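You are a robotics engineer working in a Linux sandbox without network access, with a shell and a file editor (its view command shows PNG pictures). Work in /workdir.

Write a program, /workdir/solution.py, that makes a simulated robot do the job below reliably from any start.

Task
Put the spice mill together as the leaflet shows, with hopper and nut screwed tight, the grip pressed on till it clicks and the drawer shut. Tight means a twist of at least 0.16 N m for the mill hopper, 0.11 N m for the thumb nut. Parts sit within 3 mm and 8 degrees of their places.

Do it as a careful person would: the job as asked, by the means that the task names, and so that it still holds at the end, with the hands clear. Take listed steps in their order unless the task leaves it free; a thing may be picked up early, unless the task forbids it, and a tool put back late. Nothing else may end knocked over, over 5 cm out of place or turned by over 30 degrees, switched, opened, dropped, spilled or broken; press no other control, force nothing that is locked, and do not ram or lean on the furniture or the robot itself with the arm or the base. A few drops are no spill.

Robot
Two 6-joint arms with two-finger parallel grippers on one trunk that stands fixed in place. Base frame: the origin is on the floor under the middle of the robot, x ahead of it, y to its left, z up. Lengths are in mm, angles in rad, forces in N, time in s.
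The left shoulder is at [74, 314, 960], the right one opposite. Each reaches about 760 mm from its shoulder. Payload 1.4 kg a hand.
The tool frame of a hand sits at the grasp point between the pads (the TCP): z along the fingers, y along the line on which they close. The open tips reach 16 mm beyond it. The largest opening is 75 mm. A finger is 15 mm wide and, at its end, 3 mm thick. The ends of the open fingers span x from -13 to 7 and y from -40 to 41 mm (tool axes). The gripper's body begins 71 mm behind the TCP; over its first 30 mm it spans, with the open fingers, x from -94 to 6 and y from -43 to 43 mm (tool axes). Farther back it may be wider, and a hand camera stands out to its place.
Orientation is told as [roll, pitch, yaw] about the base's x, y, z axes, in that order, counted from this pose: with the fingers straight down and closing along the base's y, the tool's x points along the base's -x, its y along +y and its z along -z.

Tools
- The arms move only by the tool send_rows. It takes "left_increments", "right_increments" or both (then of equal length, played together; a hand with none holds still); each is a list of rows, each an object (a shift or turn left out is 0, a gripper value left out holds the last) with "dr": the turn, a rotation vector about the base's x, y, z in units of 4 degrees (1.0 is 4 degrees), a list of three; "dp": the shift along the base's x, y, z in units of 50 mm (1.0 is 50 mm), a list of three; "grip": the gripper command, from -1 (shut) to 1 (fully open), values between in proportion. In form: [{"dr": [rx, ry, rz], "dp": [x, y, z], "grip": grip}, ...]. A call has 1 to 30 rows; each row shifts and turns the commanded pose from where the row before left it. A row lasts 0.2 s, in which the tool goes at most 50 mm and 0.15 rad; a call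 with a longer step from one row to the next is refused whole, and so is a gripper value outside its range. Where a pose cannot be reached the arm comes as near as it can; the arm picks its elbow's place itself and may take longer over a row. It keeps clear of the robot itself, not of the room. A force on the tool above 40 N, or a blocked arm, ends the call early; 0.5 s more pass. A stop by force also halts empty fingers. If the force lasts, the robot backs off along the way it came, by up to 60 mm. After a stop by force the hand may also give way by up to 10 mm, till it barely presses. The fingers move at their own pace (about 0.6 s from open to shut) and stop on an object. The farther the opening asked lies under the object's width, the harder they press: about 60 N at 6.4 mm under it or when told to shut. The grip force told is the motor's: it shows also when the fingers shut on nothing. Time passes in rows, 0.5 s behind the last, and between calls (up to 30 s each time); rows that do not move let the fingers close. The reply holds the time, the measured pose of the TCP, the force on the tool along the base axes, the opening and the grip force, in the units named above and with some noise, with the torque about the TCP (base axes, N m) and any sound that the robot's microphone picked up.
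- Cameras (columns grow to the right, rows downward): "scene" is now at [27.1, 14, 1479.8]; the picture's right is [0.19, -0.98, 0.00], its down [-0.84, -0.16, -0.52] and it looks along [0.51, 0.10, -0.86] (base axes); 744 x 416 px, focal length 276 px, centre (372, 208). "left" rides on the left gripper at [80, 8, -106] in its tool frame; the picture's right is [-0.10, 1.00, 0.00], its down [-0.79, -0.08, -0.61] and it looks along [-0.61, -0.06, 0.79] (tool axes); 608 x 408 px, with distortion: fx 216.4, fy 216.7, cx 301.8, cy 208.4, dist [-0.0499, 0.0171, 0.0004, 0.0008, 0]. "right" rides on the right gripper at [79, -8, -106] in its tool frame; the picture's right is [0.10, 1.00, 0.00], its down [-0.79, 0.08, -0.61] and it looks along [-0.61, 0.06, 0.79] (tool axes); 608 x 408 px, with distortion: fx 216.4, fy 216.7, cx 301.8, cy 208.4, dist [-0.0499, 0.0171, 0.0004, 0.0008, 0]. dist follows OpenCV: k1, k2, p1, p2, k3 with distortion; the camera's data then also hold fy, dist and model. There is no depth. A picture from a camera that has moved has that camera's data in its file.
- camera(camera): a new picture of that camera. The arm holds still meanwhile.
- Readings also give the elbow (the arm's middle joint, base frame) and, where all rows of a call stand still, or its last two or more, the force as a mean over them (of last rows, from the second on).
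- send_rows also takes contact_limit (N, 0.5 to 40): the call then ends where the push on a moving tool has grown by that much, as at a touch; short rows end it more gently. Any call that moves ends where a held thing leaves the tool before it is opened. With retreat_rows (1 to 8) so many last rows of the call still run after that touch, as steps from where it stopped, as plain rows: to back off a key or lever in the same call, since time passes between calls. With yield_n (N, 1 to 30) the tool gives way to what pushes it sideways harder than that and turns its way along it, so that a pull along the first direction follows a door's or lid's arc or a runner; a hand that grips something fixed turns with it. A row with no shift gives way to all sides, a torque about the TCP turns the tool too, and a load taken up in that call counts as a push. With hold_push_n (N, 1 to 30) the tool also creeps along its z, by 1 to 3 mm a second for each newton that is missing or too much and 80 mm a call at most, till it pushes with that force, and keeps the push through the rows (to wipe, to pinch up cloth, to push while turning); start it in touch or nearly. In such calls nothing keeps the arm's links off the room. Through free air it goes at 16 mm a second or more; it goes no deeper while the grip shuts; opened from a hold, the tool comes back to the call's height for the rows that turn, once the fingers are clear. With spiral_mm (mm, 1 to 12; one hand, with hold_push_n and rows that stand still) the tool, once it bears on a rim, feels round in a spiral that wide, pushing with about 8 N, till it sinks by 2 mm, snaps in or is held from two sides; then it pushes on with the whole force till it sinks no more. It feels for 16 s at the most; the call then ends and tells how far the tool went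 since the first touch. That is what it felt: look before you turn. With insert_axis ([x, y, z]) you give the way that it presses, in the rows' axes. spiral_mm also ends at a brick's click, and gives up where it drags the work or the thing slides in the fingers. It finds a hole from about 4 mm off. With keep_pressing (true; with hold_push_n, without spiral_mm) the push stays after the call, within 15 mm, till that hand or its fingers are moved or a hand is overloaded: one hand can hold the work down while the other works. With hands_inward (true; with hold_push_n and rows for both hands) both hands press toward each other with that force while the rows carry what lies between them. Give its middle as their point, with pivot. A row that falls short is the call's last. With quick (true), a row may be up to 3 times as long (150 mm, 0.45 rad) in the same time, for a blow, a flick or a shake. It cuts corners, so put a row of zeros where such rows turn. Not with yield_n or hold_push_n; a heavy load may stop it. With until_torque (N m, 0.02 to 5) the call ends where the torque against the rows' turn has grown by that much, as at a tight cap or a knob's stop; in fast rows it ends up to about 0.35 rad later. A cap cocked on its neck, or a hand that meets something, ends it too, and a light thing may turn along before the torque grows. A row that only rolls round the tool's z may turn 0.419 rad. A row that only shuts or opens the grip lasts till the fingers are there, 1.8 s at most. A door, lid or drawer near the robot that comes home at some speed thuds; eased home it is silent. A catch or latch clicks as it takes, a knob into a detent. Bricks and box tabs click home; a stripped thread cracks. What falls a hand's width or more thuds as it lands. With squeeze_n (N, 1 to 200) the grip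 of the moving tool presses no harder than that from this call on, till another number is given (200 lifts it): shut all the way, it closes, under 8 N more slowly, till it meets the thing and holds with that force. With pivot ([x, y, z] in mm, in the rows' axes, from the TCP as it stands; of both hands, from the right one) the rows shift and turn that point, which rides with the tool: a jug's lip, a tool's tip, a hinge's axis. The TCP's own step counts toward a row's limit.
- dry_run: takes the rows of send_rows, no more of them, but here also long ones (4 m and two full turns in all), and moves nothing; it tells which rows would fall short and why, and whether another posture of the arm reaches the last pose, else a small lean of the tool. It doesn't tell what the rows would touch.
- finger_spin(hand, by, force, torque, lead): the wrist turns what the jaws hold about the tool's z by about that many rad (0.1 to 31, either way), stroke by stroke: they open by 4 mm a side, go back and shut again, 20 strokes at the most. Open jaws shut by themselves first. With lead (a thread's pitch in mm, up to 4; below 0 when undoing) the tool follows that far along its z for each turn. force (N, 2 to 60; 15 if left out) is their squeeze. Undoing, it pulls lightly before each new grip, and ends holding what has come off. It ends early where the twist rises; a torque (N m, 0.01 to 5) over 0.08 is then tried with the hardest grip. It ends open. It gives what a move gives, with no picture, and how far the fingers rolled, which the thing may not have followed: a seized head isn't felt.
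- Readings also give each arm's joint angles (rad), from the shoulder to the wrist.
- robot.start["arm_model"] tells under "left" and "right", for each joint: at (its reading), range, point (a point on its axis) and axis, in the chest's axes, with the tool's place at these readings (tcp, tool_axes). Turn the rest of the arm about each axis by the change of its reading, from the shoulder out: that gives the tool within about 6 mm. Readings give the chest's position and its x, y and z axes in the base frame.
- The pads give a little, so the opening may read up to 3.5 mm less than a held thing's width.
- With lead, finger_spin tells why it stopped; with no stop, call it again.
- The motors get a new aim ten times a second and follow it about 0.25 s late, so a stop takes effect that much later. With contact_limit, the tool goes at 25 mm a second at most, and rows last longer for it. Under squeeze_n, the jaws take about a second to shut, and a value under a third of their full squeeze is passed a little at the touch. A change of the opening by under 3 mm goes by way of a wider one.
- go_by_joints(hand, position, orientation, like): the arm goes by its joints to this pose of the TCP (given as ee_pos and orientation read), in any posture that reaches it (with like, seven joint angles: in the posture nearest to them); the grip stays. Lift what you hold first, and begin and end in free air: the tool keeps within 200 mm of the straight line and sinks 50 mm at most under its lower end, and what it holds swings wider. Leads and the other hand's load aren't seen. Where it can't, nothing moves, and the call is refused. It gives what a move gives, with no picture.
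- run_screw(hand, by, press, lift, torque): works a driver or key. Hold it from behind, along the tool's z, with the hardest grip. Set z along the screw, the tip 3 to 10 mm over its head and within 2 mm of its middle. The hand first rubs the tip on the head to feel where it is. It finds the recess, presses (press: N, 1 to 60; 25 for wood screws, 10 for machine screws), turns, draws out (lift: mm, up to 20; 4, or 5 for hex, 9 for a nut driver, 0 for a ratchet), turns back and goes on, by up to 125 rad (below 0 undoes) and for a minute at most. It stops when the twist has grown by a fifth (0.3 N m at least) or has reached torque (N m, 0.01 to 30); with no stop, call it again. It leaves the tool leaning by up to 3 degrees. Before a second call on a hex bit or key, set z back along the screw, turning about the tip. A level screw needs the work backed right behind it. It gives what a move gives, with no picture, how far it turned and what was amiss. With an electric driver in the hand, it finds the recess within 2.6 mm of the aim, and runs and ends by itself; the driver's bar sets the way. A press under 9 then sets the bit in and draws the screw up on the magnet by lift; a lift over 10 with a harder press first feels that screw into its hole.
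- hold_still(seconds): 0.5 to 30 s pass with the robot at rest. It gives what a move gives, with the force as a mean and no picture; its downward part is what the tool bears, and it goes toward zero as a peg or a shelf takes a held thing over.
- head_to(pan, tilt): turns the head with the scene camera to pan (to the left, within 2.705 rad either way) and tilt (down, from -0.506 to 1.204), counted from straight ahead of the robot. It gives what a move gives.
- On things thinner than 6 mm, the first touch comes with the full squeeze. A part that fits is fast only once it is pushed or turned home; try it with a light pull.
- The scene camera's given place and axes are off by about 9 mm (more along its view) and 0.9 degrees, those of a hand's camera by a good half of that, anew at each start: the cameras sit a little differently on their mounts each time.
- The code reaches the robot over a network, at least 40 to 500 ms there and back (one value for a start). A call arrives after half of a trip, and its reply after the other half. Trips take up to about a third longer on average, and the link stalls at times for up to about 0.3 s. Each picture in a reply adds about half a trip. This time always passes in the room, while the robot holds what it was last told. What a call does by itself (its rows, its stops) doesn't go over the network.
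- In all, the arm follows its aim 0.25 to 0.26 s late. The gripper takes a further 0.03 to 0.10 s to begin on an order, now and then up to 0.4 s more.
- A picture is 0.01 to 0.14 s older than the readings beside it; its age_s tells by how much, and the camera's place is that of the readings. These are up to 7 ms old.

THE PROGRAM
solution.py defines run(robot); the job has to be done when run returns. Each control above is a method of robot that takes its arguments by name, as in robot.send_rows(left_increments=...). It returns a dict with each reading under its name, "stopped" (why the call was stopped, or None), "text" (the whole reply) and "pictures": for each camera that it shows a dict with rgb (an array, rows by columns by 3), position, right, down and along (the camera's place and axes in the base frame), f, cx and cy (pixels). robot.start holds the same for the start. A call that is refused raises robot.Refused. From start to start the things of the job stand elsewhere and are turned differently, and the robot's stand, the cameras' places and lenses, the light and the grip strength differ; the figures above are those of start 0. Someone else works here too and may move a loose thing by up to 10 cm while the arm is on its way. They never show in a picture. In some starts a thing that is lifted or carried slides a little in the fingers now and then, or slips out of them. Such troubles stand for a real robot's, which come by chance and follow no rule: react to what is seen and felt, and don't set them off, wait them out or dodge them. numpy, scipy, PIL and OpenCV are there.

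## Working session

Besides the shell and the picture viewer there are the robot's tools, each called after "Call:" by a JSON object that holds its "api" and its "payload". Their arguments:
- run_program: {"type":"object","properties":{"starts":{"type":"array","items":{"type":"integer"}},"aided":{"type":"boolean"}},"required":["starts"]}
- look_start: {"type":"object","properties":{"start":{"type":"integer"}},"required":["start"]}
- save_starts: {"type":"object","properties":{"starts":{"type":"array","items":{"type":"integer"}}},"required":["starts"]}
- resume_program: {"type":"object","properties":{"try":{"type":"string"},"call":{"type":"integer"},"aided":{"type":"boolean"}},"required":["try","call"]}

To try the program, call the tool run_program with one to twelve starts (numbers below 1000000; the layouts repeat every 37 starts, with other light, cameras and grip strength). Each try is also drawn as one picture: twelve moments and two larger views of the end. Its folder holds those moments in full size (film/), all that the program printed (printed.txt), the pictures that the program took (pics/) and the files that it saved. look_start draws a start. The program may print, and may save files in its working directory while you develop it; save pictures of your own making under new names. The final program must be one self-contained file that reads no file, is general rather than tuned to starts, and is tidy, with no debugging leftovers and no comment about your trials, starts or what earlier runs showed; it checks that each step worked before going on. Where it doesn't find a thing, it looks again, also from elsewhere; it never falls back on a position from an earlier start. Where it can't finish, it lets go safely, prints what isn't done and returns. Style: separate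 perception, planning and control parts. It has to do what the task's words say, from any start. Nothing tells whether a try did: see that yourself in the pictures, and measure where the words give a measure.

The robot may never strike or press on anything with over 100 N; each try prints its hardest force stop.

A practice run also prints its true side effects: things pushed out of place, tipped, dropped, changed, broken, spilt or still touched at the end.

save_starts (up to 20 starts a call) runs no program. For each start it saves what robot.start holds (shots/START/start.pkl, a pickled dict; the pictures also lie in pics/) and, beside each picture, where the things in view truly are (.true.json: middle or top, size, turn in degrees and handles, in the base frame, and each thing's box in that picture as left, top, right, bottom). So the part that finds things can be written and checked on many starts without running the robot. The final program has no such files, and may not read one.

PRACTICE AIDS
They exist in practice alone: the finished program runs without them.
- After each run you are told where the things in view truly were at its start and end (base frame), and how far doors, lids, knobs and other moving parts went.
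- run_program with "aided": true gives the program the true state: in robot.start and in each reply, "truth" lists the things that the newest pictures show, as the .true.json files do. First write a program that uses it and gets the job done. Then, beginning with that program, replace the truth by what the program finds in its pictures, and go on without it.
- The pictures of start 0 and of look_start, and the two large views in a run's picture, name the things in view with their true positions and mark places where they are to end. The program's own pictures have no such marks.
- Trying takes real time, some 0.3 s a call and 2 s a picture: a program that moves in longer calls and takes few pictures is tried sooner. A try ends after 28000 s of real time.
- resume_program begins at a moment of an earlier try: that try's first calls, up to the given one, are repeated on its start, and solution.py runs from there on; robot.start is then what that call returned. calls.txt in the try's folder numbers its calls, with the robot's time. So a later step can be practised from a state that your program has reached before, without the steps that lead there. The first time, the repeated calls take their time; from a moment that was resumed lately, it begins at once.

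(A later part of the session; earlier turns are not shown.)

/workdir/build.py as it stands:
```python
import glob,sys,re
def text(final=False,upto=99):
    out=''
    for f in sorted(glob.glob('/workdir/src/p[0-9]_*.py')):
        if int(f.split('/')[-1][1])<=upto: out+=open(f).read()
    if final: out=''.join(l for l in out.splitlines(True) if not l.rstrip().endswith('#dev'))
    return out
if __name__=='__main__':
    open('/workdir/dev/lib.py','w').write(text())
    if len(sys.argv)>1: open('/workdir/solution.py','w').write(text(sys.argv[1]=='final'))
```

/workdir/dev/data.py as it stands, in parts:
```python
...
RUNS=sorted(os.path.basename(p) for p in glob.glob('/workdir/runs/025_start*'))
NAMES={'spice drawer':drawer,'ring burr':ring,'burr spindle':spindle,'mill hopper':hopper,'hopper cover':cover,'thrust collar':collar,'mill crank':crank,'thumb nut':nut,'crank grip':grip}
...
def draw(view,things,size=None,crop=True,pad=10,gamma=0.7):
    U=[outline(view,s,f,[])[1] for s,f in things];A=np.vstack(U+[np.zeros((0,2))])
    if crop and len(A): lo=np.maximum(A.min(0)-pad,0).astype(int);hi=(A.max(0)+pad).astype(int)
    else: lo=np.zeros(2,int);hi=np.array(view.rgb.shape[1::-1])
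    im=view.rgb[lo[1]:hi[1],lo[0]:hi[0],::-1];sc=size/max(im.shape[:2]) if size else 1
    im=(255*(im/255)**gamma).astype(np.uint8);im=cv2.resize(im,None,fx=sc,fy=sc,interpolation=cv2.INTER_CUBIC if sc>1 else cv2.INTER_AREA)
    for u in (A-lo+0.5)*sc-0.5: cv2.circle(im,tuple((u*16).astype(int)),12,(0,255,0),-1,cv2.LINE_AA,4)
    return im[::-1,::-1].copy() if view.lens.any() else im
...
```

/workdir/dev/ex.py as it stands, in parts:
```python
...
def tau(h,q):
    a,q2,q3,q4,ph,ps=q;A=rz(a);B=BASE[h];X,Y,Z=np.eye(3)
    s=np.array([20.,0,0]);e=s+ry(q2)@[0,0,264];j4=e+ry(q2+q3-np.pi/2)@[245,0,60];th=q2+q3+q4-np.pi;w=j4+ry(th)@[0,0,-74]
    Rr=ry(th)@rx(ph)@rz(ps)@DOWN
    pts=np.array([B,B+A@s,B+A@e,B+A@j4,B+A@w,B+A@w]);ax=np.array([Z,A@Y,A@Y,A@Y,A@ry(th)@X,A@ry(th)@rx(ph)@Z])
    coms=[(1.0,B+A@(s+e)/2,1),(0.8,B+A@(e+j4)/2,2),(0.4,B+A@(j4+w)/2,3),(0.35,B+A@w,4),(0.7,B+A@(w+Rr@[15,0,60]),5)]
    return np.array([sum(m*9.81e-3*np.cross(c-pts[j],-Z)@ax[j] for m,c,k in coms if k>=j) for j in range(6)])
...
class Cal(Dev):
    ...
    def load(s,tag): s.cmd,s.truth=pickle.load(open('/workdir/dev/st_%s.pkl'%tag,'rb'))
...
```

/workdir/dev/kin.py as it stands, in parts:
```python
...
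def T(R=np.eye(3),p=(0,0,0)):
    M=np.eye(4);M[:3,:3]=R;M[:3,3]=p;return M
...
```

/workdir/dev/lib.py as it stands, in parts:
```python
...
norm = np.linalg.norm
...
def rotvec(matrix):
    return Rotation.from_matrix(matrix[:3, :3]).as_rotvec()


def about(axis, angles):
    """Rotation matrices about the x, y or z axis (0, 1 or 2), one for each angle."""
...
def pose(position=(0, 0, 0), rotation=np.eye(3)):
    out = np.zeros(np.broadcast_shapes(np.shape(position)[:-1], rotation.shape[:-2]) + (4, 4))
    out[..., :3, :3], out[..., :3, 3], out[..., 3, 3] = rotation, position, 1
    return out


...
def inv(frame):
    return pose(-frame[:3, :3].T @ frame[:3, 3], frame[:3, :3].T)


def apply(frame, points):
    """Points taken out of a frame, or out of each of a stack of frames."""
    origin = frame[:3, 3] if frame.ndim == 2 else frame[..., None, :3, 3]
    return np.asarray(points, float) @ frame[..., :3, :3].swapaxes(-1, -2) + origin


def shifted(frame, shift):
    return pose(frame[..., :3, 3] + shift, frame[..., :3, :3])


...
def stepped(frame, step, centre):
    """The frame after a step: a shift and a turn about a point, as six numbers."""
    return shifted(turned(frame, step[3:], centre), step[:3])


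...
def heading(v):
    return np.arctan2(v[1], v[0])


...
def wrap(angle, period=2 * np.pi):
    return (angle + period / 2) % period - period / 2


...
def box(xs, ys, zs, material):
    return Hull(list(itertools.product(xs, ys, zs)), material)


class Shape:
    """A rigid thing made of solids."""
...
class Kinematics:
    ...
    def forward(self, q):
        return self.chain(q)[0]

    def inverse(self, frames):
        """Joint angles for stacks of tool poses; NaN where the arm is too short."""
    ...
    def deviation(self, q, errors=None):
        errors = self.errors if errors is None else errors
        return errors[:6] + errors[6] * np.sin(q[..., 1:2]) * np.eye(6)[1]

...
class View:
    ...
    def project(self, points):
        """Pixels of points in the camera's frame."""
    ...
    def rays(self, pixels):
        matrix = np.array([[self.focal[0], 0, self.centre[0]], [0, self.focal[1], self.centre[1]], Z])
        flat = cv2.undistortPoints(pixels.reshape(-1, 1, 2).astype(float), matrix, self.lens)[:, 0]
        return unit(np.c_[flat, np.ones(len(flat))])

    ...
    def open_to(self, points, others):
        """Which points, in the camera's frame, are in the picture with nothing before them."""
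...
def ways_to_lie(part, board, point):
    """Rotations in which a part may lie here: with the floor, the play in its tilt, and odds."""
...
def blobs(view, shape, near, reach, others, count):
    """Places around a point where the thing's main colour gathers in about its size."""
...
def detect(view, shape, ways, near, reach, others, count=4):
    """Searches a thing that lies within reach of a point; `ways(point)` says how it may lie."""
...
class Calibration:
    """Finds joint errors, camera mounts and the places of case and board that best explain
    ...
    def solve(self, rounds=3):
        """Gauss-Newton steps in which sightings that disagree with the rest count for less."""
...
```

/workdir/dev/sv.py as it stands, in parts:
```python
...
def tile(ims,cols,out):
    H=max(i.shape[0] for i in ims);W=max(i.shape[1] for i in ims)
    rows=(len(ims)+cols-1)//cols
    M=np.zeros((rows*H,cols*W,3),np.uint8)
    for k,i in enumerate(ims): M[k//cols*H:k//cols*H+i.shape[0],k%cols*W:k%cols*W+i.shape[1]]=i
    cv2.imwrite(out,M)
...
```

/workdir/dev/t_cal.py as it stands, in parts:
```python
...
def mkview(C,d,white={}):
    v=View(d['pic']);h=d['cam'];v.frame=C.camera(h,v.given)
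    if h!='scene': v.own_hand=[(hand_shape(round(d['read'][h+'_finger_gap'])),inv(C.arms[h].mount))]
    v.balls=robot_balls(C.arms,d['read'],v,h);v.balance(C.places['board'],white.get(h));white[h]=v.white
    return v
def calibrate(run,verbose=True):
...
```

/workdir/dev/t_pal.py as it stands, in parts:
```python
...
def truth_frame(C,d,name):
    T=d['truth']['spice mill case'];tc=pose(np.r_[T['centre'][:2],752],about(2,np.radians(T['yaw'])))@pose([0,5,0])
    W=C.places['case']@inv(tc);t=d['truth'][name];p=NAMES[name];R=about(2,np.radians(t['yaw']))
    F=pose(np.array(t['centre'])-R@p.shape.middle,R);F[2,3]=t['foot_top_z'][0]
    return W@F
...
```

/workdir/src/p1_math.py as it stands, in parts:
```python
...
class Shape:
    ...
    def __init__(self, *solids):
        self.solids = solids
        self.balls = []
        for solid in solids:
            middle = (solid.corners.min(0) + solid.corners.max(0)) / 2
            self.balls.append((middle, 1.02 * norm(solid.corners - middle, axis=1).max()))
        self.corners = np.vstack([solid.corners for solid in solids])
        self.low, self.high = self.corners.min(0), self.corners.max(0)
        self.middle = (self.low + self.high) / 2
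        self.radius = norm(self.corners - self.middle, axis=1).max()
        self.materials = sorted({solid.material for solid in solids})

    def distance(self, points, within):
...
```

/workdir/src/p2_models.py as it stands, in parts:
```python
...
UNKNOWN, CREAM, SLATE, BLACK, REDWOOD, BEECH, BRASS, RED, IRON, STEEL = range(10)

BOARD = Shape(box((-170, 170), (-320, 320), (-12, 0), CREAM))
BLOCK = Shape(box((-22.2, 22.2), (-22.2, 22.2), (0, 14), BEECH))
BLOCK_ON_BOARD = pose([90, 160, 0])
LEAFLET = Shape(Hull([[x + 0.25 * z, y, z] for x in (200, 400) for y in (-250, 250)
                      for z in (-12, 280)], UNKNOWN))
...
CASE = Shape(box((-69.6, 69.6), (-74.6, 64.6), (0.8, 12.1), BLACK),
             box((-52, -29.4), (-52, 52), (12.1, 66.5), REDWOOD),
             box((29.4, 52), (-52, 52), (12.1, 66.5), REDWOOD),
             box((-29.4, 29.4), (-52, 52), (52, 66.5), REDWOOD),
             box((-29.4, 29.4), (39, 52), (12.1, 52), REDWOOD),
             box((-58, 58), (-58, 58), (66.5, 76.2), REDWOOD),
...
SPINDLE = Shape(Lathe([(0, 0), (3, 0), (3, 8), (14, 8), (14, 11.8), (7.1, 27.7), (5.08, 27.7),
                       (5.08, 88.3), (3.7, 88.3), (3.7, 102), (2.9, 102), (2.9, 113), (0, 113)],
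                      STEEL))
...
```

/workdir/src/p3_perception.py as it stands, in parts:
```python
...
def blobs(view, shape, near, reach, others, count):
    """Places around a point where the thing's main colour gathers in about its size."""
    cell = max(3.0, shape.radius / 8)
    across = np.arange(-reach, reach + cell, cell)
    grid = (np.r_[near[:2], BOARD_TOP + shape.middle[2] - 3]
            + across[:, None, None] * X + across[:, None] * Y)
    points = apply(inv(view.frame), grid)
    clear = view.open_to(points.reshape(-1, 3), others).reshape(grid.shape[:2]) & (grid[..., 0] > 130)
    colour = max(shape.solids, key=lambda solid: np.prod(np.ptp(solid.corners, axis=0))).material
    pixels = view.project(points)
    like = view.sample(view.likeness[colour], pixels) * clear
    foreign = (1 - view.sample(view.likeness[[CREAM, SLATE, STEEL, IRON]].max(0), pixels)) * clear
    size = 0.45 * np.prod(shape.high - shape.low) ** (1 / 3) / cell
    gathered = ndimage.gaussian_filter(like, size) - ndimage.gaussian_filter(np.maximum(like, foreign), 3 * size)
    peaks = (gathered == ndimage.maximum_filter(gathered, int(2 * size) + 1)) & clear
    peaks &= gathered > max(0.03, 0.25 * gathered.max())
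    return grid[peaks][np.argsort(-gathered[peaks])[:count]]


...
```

View /workdir/v/a.png

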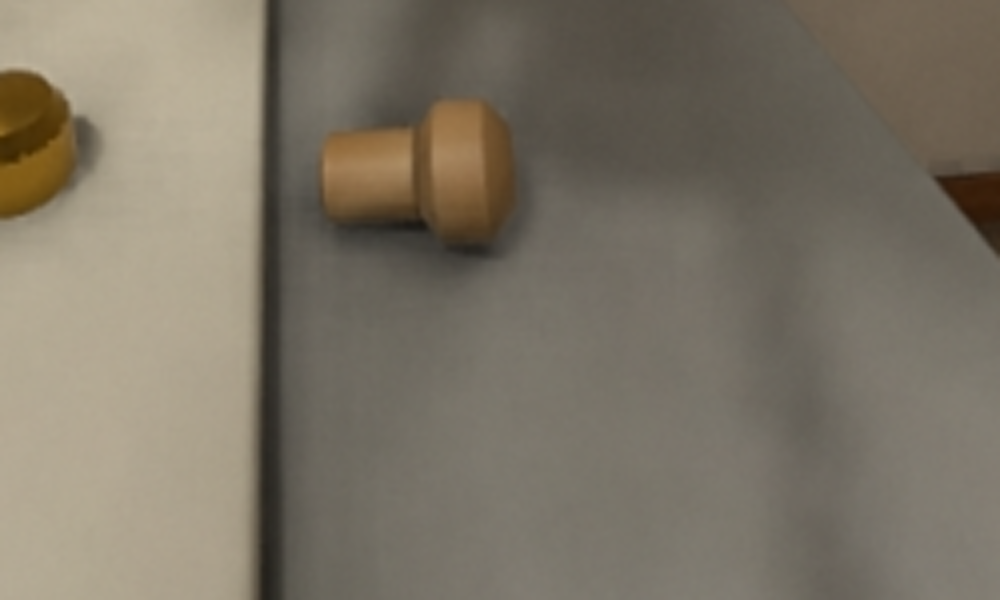

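```bash
cd /workdir; python3 - <<'E'
s=open('src/p2_models.py').read()
s=s.replace('''BOARD = Shape(box((-170, 170), (-320, 320), (-12, 0), CREAM))
''','''BOARD = Shape(box((-170, 170), (-320, 320), (-0.1, 0), CREAM))
FURNITURE = Shape(box((-170, 170), (-320, 320), (-40, 0), CREAM),
                  box((-900, 900), (-1500, 1500), (-300, -12), SLATE))
''')
open('src/p2_models.py','w').write(s)
E
python3 build.py; cd dev; sed -i 's/c=detect(v,CASE,ways,np.array(T\[.centre.\]),60,/c=detect(v,CASE,ways,board[:3,3],330,/' t_cal.py
cat > t_scene.py <<'E'
from t_pal import *
ims=[]
for run in RUNS[int(sys.argv[1])::2]:
    C=calibrate(run,False);pickle.dump(C,open(f'cal_{run}.pkl','wb'))
    d=load(run,0);v=mkview(C,d);t=time.time();board=C.places['board'];cs=C.places['case'];T=d['truth']['spice mill case']
    off=apply(cs,CASE.middle)-T['centre'];s='%s %s %.1f rel %s head %s|'%(run[9:],off[:2].round(),wrap(np.degrees(heading(cs[:3,0]))-T['yaw'],360),apply(inv(board),apply(cs,CASE.middle))[:2].round(1),C.head[:3,3].round())
    things=[(LEAFLET,board),(CASE,cs),(BLOCK,board@BLOCK_ON_BOARD),(SPINDLE,board@BLOCK_ON_BOARD@pose(6*Z))]
    for p in(drawer,hopper,cover,crank,collar,nut,grip,ring):
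        f=detect(v,p.shape,lambda x:ways_to_lie(p,board,x),board[:3,3],500,things)
        n=[n for n in NAMES if NAMES[n] is p][0];T=d['truth'][n]
        if f is None: s+=' %s NONE'%p.name[:3];continue
        things.append((p.shape,f.frame));e=norm((apply(f.frame,p.shape.middle)-apply(truth_frame(C,d,n),p.shape.middle))[:2])
        s+=' %s %.2f %.0f'%(p.name[:3],f.score,e)+(' t%.0f/%.0f'%(np.degrees(np.arccos(f.frame[2,2])),T['tilt']) if T['tilt'] or f.frame[2,2]<.99 else '')+('!!!' if e>8 else '')
    print(s,'%.1fs'%(time.time()-t));ims.append(draw(v,things[1:]+[(BOARD,board)],620))
tile(ims,3,'../v/s%s.png'%sys.argv[1])
E
cat > par.sh <<'E'
cd /workdir; python3 build.py; cd dev; export OMP_NUM_THREADS=1 OPENBLAS_NUM_THREADS=1
f=$1; shift
python3 $f 0 "$@" > o1.txt 2>&1 &
python3 $f 1 "$@" > o2.txt 2>&1
wait; cat o1.txt o2.txt
E
bash par.sh t_scene.py
```

```text
37 [-303. -257.] -179.4 rel [-280.5 -273.1] head [  3. -13.  15.]| dra 0.30 286!!! hop 0.73 974 t16/16!!! cov 0.83 1057!!! cra 0.42 271!!! col 0.82 626!!! thu 0.54 547!!! gri 0.67 374!!! rin 0.76 890!!! 3.7s
Traceback (most recent call last):
  File "/workdir/dev/t_scene.py", line 4, in <module>
    C=calibrate(run,False);pickle.dump(C,open(f'cal_{run}.pkl','wb'))
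  File "/workdir/dev/t_cal.py", line 21, in calibrate
    c=detect(v,CASE,ways,board[:3,3],330,[(LEAFLET,board)],2);C.first['case']=levelled(c.frame);C.add('scene','case',Sighting(v,CASE,c,(0.3,0.0005)));C.solve(1)
                                                                                       ^^^^^^^
AttributeError: 'NoneType' object has no attribute 'frame'
Traceback (most recent call last):
  File "/workdir/dev/t_scene.py", line 4, in <module>
    C=calibrate(run,False);pickle.dump(C,open(f'cal_{run}.pkl','wb'))
  File "/workdir/dev/t_cal.py", line 21, in calibrate
    c=detect(v,CASE,ways,board[:3,3],330,[(LEAFLET,board)],2);C.first['case']=levelled(c.frame);C.add('scene','case',Sighting(v,CASE,c,(0.3,0.0005)));C.solve(1)
                                                                                       ^^^^^^^
AttributeError: 'NoneType' object has no attribute 'frame'
```

```bash
cd /workdir; python3 - <<'E'
s=open('src/p1_math.py').read()
s=s.replace('''        self.materials = sorted({solid.material for solid in solids})
''','''        bulk = np.bincount([solid.material for solid in solids],
                           [np.ptp(solid.corners, axis=0).prod() for solid in solids])
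        self.materials, self.colour = np.flatnonzero(bulk), bulk.argmax()
''')
open('src/p1_math.py','w').write(s)
s=open('src/p3_perception.py').read()
s=s.replace('''    colour = max(shape.solids, key=lambda solid: np.prod(np.ptp(solid.corners, axis=0))).material
''','').replace('view.likeness[colour]','view.likeness[shape.colour]')
open('src/p3_perception.py','w').write(s)
E
bash dev/par.sh t_scene.py
```

```text
37 [11. -3.] -0.1 rel [46.7  0.6] head [ 6. -7.  6.]| dra 0.83 2 hop 0.72 3 t17/16 cov 0.84 13!!! cra 0.41 692!!! col 0.82 2 thu 0.58 344!!! gri 0.55 787!!! rin 0.76 3 4.5s
43 [  1. -18.] -2.6 rel [46.4  1. ] head [-2. -3. -6.]| dra 0.83 2 hop 0.55 412 t90/0!!! cov 0.79 2 cra 0.43 666!!! col 0.75 4 t43/33 thu 0.70 552!!! gri 0.80 4 rin 0.78 2 3.9s
46 [-1. -6.] -1.4 rel [ -23.6 -122.1] head [ 7. -4. -5.]| dra 0.85 3 hop 0.53 1 cov 0.59 702!!! cra 0.46 199 t0/8!!! col 0.80 3 thu 0.58 345 t90/0!!! gri 0.81 3 rin 0.68 4 t27/26 4.6s
48 [-3. -3.] -0.9 rel [ -40.4 -117.4] head [ -4.   0. -11.]| dra 0.82 10 t0/10!!! hop 0.77 3 cov 0.77 1 cra 0.45 682!!! col 0.82 1 thu 0.75 2 gri 0.57 281 t78/0!!! rin 0.81 3 4.7s
54 [-2. 14.] 1.7 rel [46.5  1.3] head [ 3.  3. -8.]| dra 0.79 1 hop 0.73 1 cov 0.73 1 cra 0.42 521!!! col 0.75 2 thu 0.63 6 t0/180 gri 0.77 2 rin 0.76 2 5.9s
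62 [-0.  9.] 0.9 rel [47.   0.2] head [ -3.   1. -17.]| dra 0.85 1 hop 0.77 1 t23/22 cov 0.80 1 cra 0.46 328 t0/38!!! col 0.82 2 thu 0.63 719!!! gri 0.81 2 rin 0.80 2 4.0s
39 [ 1. -4.] -0.9 rel [47.  -1.3] head [-2. -7.  2.]| dra 0.80 3 t13/13 hop 0.66 1 cov 0.77 1 cra 0.37 464!!! col 0.78 3 thu 0.53 469 t90/0!!! gri 0.78 2 rin 0.73 3 4.1s
44 [ 4. -3.] -0.4 rel [46.7 -0.8] head [ -1.  -8. -13.]| dra 0.81 7 t0/10 hop 0.69 2 cov 0.77 2 t25/20 cra 0.48 362!!! col 0.77 2 t44/43 thu 0.71 1 gri 0.82 1 rin 0.71 2 3.7s
47 [-5. -9.] -1.0 rel [46.6 -0.2] head [  8.  -2. -10.]| dra 0.81 2 hop 0.67 2 cov 0.60 5 t144/0 cra 0.40 814!!! col 0.81 2 thu 0.63 766!!! gri 0.74 2 t78/78 rin 0.77 1 3.9s
51 [-5.  3.] -0.0 rel [46.9  0.3] head [-5.  8. -9.]| dra 0.85 1 hop 0.74 2 cov 0.77 1 cra 0.45 439!!! col 0.70 2 t90/90 thu 0.67 744!!! gri 0.61 581 t0/78!!! rin 0.69 3 4.5s
60 [ 3. -2.] -0.2 rel [47.3  1. ] head [1. 2. 1.]| dra 0.86 1 hop 0.77 3 cov 0.83 1 cra 0.43 673!!! col 0.83 2 thu 0.63 771 t0/90!!! gri 0.63 184!!! rin 0.82 2 4.9s
68 [ 10. -10.] -1.1 rel [46.6  0.7] head [ 3. -3. -3.]| dra 0.79 1 hop 0.70 0 cov 0.75 1 cra 0.38 655 t0/17!!! col 0.64 8 t0/90!!! thu 0.63 193 t0/90!!! gri 0.81 3 rin 0.75 1 4.1s
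```

```bash
cd /workdir; grep -n "SPREAD =\|USUAL =" src/p2_models.py; cd dev; cat > t_x.py <<'E'
from t_pal import *
COL=np.array([(255,0,255),(230,255,255),(170,170,170),(0,0,0),(30,50,140),(110,180,230),(0,220,255),(0,0,255),(160,80,0),(255,200,100)],np.uint8)
ims=[]
for run in [RUNS[i] for i in(0,2,4,5,7,9)]:
    C=pickle.load(open(f'cal_{run}.pkl','rb'));d=load(run,0);v=mkview(C,d);board=C.places['board'];cs=C.places['case']
    things=[(LEAFLET,board),(CASE,cs),(BLOCK,board@BLOCK_ON_BOARD)]
    im=COL[v.likeness.argmax(0)].copy();px=np.mgrid[0:416,0:744][::-1].reshape(2,-1).T;ok=v.open_to(v.rays(px)*900,things).reshape(416,744);im[~ok]=im[~ok]//2+60
    for p,c in((crank,(0,255,0)),(nut,(255,0,0)),(grip,(0,0,255))):
        for u in v.project(apply(inv(v.frame),blobs(v,p.shape,board[:3,3],500,things,4))): cv2.circle(im,tuple(u.astype(int)),7,c,1)
    ims.append(im[60:360,60:680])
    if run[-2:]=='43': print([np.degrees(a.errors) for a in C.arms.values()])
tile(ims,3,'../v/b.png')
E
OMP_NUM_THREADS=1 python3 t_x.py
```

```text
153:    SPREAD = np.array([0.012, 0.012, 0.015, 0.04, 0.035, 0.045, 0.006])
154:    USUAL = np.array([0.0] * 6 + [0.004])
[array([-3.19, -0.7 , -0.2 , -2.57,  1.38, -0.99,  0.36]), array([-3.05,  0.81, -0.38,  5.18, -0.  ,  1.52,  0.02])]
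```

View /workdir/v/b.png

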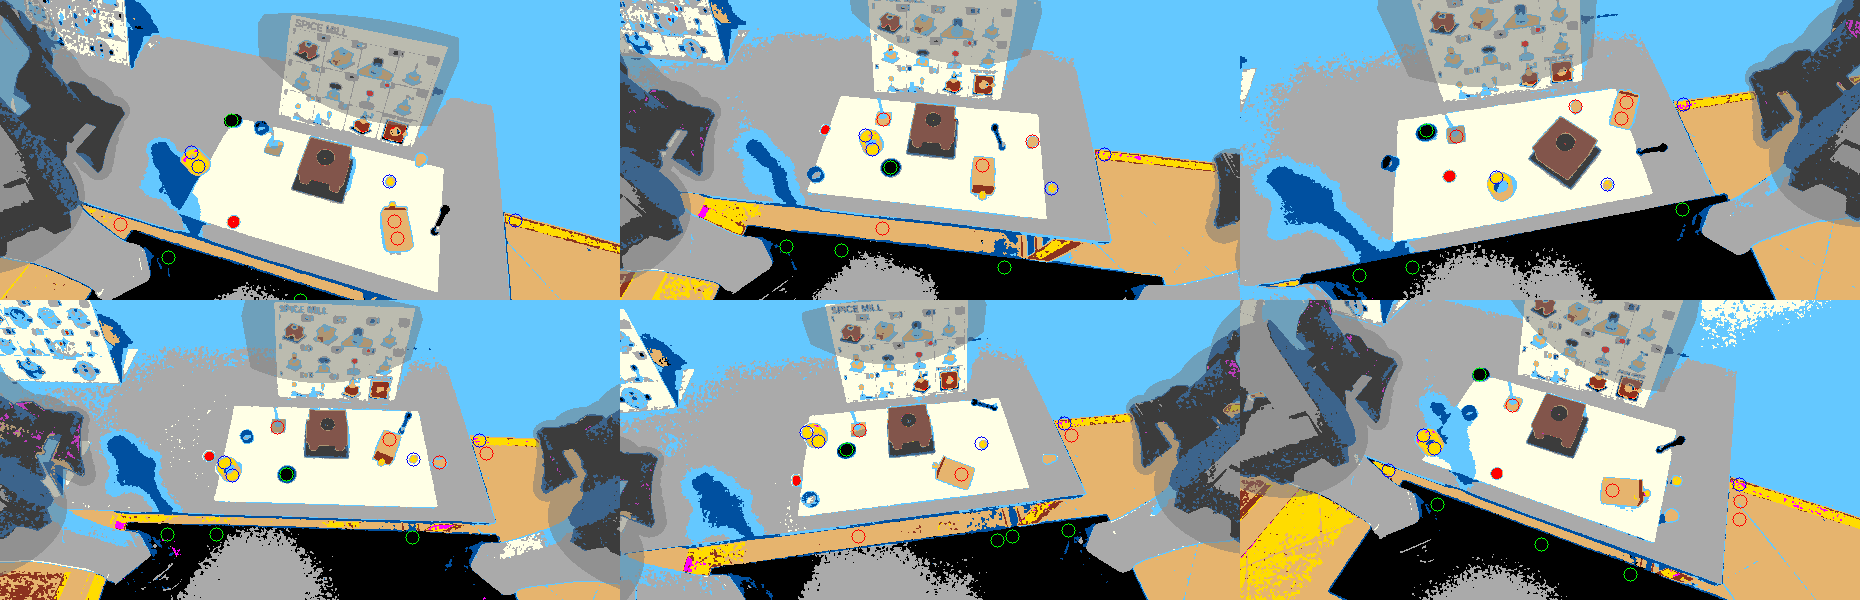

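```bash
cd /workdir/dev; cat > t_x.py <<'E'
from t_pal import *
for run in RUNS:
    C=pickle.load(open(f'cal_{run}.pkl','rb'));d=load(run,0);T=d['truth']['spice mill case']
    r0=C.solve(1);p0=(C.values**2).sum();v0=C.values.copy()
    C.first['case']=pose(np.r_[T['centre'][:2],752],about(2,np.radians(T['yaw'])))@pose([0,5,0]);C.scale[-6:-3]=[.4,.4,.004];C.values[-6:-3]=0
    r=C.solve(4);print(run,'free %.0f+%.0f fixed %.0f+%.0f'%((r0**2).sum(),p0,(r**2).sum(),(C.values**2).sum()),r[2:14].round(1))
    print('    ',*[np.degrees(a.errors).round(1) for a in C.arms.values()],C.head[:3,3].round(),np.degrees(rotvec(C.head)).round(1),apply(inv(C.places['case']),C.first['case'][:3,3]))
E
OMP_NUM_THREADS=1 python3 t_x.py
```

```text
025_start37 free 96+26 fixed 228+45 [1.7 2.7 5.4 2.1 5.  7.3 1.6 3.3 5.  3.9 2.2 3.8]
     [-0.7 -1.4  0.5 -1.7  0.3 -0.4  0.8] [ 0.4 -1.   0.3 -0.9 -0.7 -0.9  0.5] [ 3. -1.  1.] [-0.   1.1 -0.6] [-0.02 -1.13  0.  ]
025_start39 free 87+12 fixed 97+16 [1.9 1.1 1.3 3.7 2.5 2.6 1.7 1.9 3.  3.1 3.2 2.1]
     [ 0.1 -0.9  0.5 -0.5 -1.4 -3.2  0.6] [-0.5  0.2 -0.6  1.3  0.8  1.1 -0. ] [-2. -6.  1.] [ 0.3  0.  -0.1] [-0.17 -0.11  0.  ]
025_start43 free 126+77 fixed 372+76 [2.7 5.5 7.2 3.4 4.9 7.3 4.4 5.6 3.3 3.9 3.1 7.5]
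     [-1.5 -1.9  1.  -2.5  1.4 -0.8  1. ] [-1.5  2.4 -1.6  4.8 -0.1  1.8 -0.6] [-7. -3. -5.] [-0.5  0.5  0.6] [-0.57 -0.02  0.  ]
025_start44 free 110+17 fixed 133+20 [2.6 1.6 3.2 3.  1.8 4.2 1.9 3.7 4.6 2.5 3.5 2.8]
     [-1.1 -0.6 -0.1 -0.5  1.8  0.6  0.4] [-0.2  0.1 -0.7  1.1 -0.1  0.   0.3] [ -3.  -6. -14.] [-0.  -0.  -0.1] [-0.15 -0.49  0.  ]
025_start46 free 103+25 fixed 145+31 [1.7 4.7 2.2 4.9 3.  2.8 2.5 1.2 3.1 2.2 3.8 1. ]
     [-0.9 -0.9  0.5 -1.5  0.8 -1.1  0.5] [-0.2  0.2 -0.6  1.  -0.   2.9 -0.4] [ 6. -3. -5.] [-0.4  0.5 -0.1] [0.42 0.36 0.  ]
025_start47 free 102+27 fixed 161+43 [3.3 1.  3.3 3.4 1.6 2.6 2.8 3.  1.5 3.3 5.7 2.1]
     [ 0.7 -0.7  0.4  0.8 -1.2  5.6  0.2] [-0.1  1.5 -1.6  3.2 -1.8  2.  -0.7] [ 5. -5. -8.] [ 0.4  0.  -0.5] [-0.47  0.58  0.  ]
025_start48 free 93+26 fixed 115+33 [1.7 2.8 2.3 1.8 2.2 2.6 1.8 2.2 2.  4.  4.9 1.7]
     [-0.7  0.  -0.3  0.4  1.8  1.2 -0.1] [-0.7  0.9 -1.3  2.9 -0.6 -1.1 -0.4] [ -3.  -2. -10.] [-0.  -0.1  0.4] [ 0.32 -0.29  0.  ]
025_start51 free 111+16 fixed 143+22 [3.4 3.4 2.6 5.7 1.9 2.1 2.4 0.8 3.1 2.  2.4 1. ]
     [-0.8  0.7 -1.1  1.7  2.7 -1.4 -0.2] [ 0.1  0.1 -0.5  1.2 -0.6  1.5 -0.2] [-4.  5. -7.] [ 0.2 -0.4 -1.1] [0.22 0.7  0.  ]
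025_start54 free 105+29 fixed 256+49 [ 1.8  3.   2.   3.1  2.7  1.3  3.   4.2  3.8  2.   2.6 11. ]
     [ 0.   0.8 -1.2  2.   0.8 -0.1 -0.4] [-0.2 -2.3  1.3 -1.6  2.8 -2.1  0.8] [  5.   5. -10.] [-0.4  0.2  0.4] [0.69 0.1  0.  ]
025_start60 free 129+14 fixed 143+13 [2.1 2.4 3.3 1.8 2.6 4.9 2.5 1.1 4.5 1.8 2.2 4.3]
     [-0.2 -0.5 -0.3  0.5  0.4  2.2  0.3] [-0.1 -0.2  0.2  0.2  0.7  1.6  0.2] [-1.  3.  0.] [-0.1  0.5  0.7] [-0.06 -0.23  0.  ]
025_start62 free 88+22 fixed 112+28 [3.3 3.4 3.4 3.  1.7 2.1 2.6 1.4 2.4 4.3 2.  2.9]
     [-0.7  0.4 -0.8  1.8  2.8 -0.1 -0.1] [ 0.3 -1.3  0.9 -0.7 -0.5 -2.1  0.6] [ -1.   1. -16.] [-0.3 -0.  -0.4] [0.36 0.01 0.  ]
025_start68 free 98+16 fixed 223+36 [1.5 2.3 2.4 5.9 5.7 7.2 2.3 2.4 4.8 2.1 1.9 3.5]
     [ 0.3 -1.9  1.  -2.1 -0.8  4.5  1. ] [ 0.2 -0.1 -0.2  0.3 -0.9  2.1  0. ] [-0.  1. -6.] [-0.5 -0.3 -0.2] [-0.29 -0.82  0.  ]
```

```bash
cd /workdir/dev; cat > t_x.py <<'E'
from t_pal import *
import ex
class C2(Calibration):
    def adopt(s,v):
        n=len(s.scale);Calibration.adopt(s,v[:n]);s.ex=dict(zip(s.arms,v[n:].reshape(2,-1)))
    def camera(s,name,given):
        if name not in s.arms: return given@s.head
        a=s.arms[name];e=s.ex[name];q=a.inverse(given@inv(a.given_mount));dq=a.deviation(q)
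        if s.mode=='grav':
            k=id(given)
            if k not in s.tau: s.tau[k]=ex.tau(name,q)
            dq=dq+e*0.01*s.tau[k]
        if s.mode=='gain': dq=dq+e*0.01*q
        F=a.forward(q+dq)
        if s.mode=='shift': F=shifted(F,e[:3]*6)
        if s.mode=='base': F=stepped(F,e*np.r_[[6]*3,[.01]*3],a.base)
        if s.mode=='tilt': F=stepped(F,e*np.r_[[0]*3,[.01]*3],a.base)
        return F@a.mount
for run in [RUNS[i] for i in(0,2,8,11,5,4)][int(sys.argv[1])::2]:
  for mode in('none','shift','tilt','base','grav','gain'):
    C=pickle.load(open(f'cal_{run}.pkl','rb'));d=load(run,0);T=d['truth']['spice mill case'];C.__class__=C2;C.mode=mode;C.tau={}
    C.first['case']=pose(np.r_[T['centre'][:2],752],about(2,np.radians(T['yaw'])))@pose([0,5,0]);C.scale[-6:-3]=[.4,.4,.004];C.values[-6:-3]=0;C.values=np.r_[C.values,np.zeros(12)]
    r=C.solve(4);print(run,mode,'%.0f+%.0f'%((r**2).sum(),(C.values**2).sum()),*[e.round(1) for e in C.ex.values()])
E
bash par.sh t_x.py
```

```text
025_start37 none 228+45 [0. 0. 0. 0. 0. 0.] [0. 0. 0. 0. 0. 0.]
025_start37 shift 80+29 [-2.   0.2  0.5 -0.  -0.   0. ] [-1.5 -0.   1.2  0.   0.   0. ]
025_start37 tilt 222+43 [ 0.  -0.   0.   0.1 -0.1 -0.5] [-0.  -0.   0.  -0.7 -0.1  0.3]
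025_start37 base 75+28 [-2.   0.2  0.5 -0.1 -0.3 -0.2] [-1.6 -0.1  1.2 -0.9 -0.  -0.1]
025_start37 grav 213+45 [ 0.   0.1  0.  -0.3  0.6  0. ] [-0.   0.   0.1  0.7  1.7  0. ]
025_start37 gain 152+39 [ 1.3  0.9  0.1 -0.2 -1.   0.9] [ 0.6  0.9  0.2 -1.  -1.3  0.7]
025_start54 none 256+49 [0. 0. 0. 0. 0. 0.] [0. 0. 0. 0. 0. 0.]
025_start54 shift 77+26 [ 0.9 -0.2 -0.1  0.   0.   0. ] [-1.7 -1.9  0.9  0.   0.   0. ]
025_start54 tilt 246+51 [ 0.   0.   0.  -0.4 -0.7  0. ] [ 0.  -0.  -0.  -0.3  0.2 -0.2]
025_start54 base 65+28 [ 0.9 -0.2 -0.3 -0.3 -0.6 -0.1] [-1.7 -2.1  1.  -0.7 -0.4 -0.1]
025_start54 grav 232+48 [-0.  -0.   0.1  0.9 -0.3  0. ] [ 0.  -0.   0.3 -0.9  0.1 -0. ]
025_start54 gain 171+47 [-0.2 -1.2 -0.7 -1.   0.4 -0.3] [ 0.7  0.7 -0.2  0.3 -0.5  0.9]
025_start47 none 161+43 [0. 0. 0. 0. 0. 0.] [0. 0. 0. 0. 0. 0.]
025_start47 shift 86+30 [-0.   1.1  0.4  0.  -0.   0. ] [1.4 0.1 0.7 0.  0.  0. ]
025_start47 tilt 139+45 [ 0.   0.   0.  -0.4 -0.7  0.5] [-0.   0.  -0.  -0.5 -0.7 -0.1]
025_start47 base 73+31 [-0.   1.2  0.3 -0.1 -0.7  0.2] [ 1.4  0.1  0.7 -0.6 -0.3  0.3]
025_start47 grav 120+41 [ 0.  -0.   0.1  0.7  0.3 -0. ] [ 0.  -0.1 -0.4  2.  -0.1  0.1]
025_start47 gain 107+43 [ 0.8  0.3 -0.1 -0.8 -0.3  0.3] [-0.4 -1.1 -0.2 -1.5  0.2 -0.6]
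025_start43 none 372+76 [0. 0. 0. 0. 0. 0.] [0. 0. 0. 0. 0. 0.]
025_start43 shift 100+35 [-2.4  0.1  0.9  0.   0.   0. ] [ 2.9 -0.2  0.2  0.   0.   0. ]
025_start43 tilt 359+74 [ 0.   0.  -0.  -0.2 -0.2 -1.1] [ 0.   0.   0.  -0.8 -0.3 -1.1]
025_start43 base 94+35 [-2.3  0.2  0.8 -0.2 -0.3 -0.6] [ 2.8 -0.3  0.2 -0.6 -0.3 -0.3]
025_start43 grav 347+77 [-0.   0.1  0.1  0.2  0.9 -0. ] [ 0.  -0.1 -0.5  0.9  0.1 -0.1]
025_start43 gain 213+85 [ 1.9  1.5 -0.3 -1.3 -1.4  1.1] [-1.3 -1.3 -0.1 -0.4  0.  -0.6]
025_start68 none 223+36 [0. 0. 0. 0. 0. 0.] [0. 0. 0. 0. 0. 0.]
025_start68 shift 82+22 [-2.2  0.4  0.6  0.   0.  -0. ] [-0.5  0.1  1.1  0.   0.   0. ]
025_start68 tilt 203+35 [-0.  -0.   0.   0.2  0.2  0.2] [ 0.   0.   0.  -0.4 -1.2  0.1]
025_start68 base 66+22 [-2.2  0.3  0.6  0.  -0.1  0.3] [-0.4 -0.   1.  -0.6 -0.9  0.1]
025_start68 grav 205+37 [ 0.   0.1  0.2 -0.2  1.  -0.1] [ 0.  -0.1 -0.2  0.8  1.1 -0.1]
025_start68 gain 122+41 [ 1.8  1.2 -0.1 -0.7 -1.   1. ] [ 0.3  0.3  0.2 -0.9 -0.8 -0.2]
025_start46 none 145+31 [0. 0. 0. 0. 0. 0.] [0. 0. 0. 0. 0. 0.]
025_start46 shift 85+23 [-1.6  0.1  1.2 -0.  -0.   0. ] [ 0.8  0.1 -0.2  0.   0.   0. ]
025_start46 tilt 119+32 [ 0.  -0.  -0.   0.3 -0.6 -0.6] [-0.  -0.  -0.   0.  -1.3 -0.2]
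025_start46 base 68+24 [-1.5  0.2  1.2  0.4 -0.1 -0.1] [ 0.9  0.1 -0.3  0.1 -1.3  0.1]
025_start46 grav 127+31 [ 0.   0.1  0.2  0.8  0.8 -0.1] [ 0.  -0.1  0.3  0.  -0.3  0.2]
025_start46 gain 99+26 [ 0.6  1.   0.3 -1.4 -1.1  0.5] [-0.4 -0.6  0.1 -0.3  0.2 -0.2]
```

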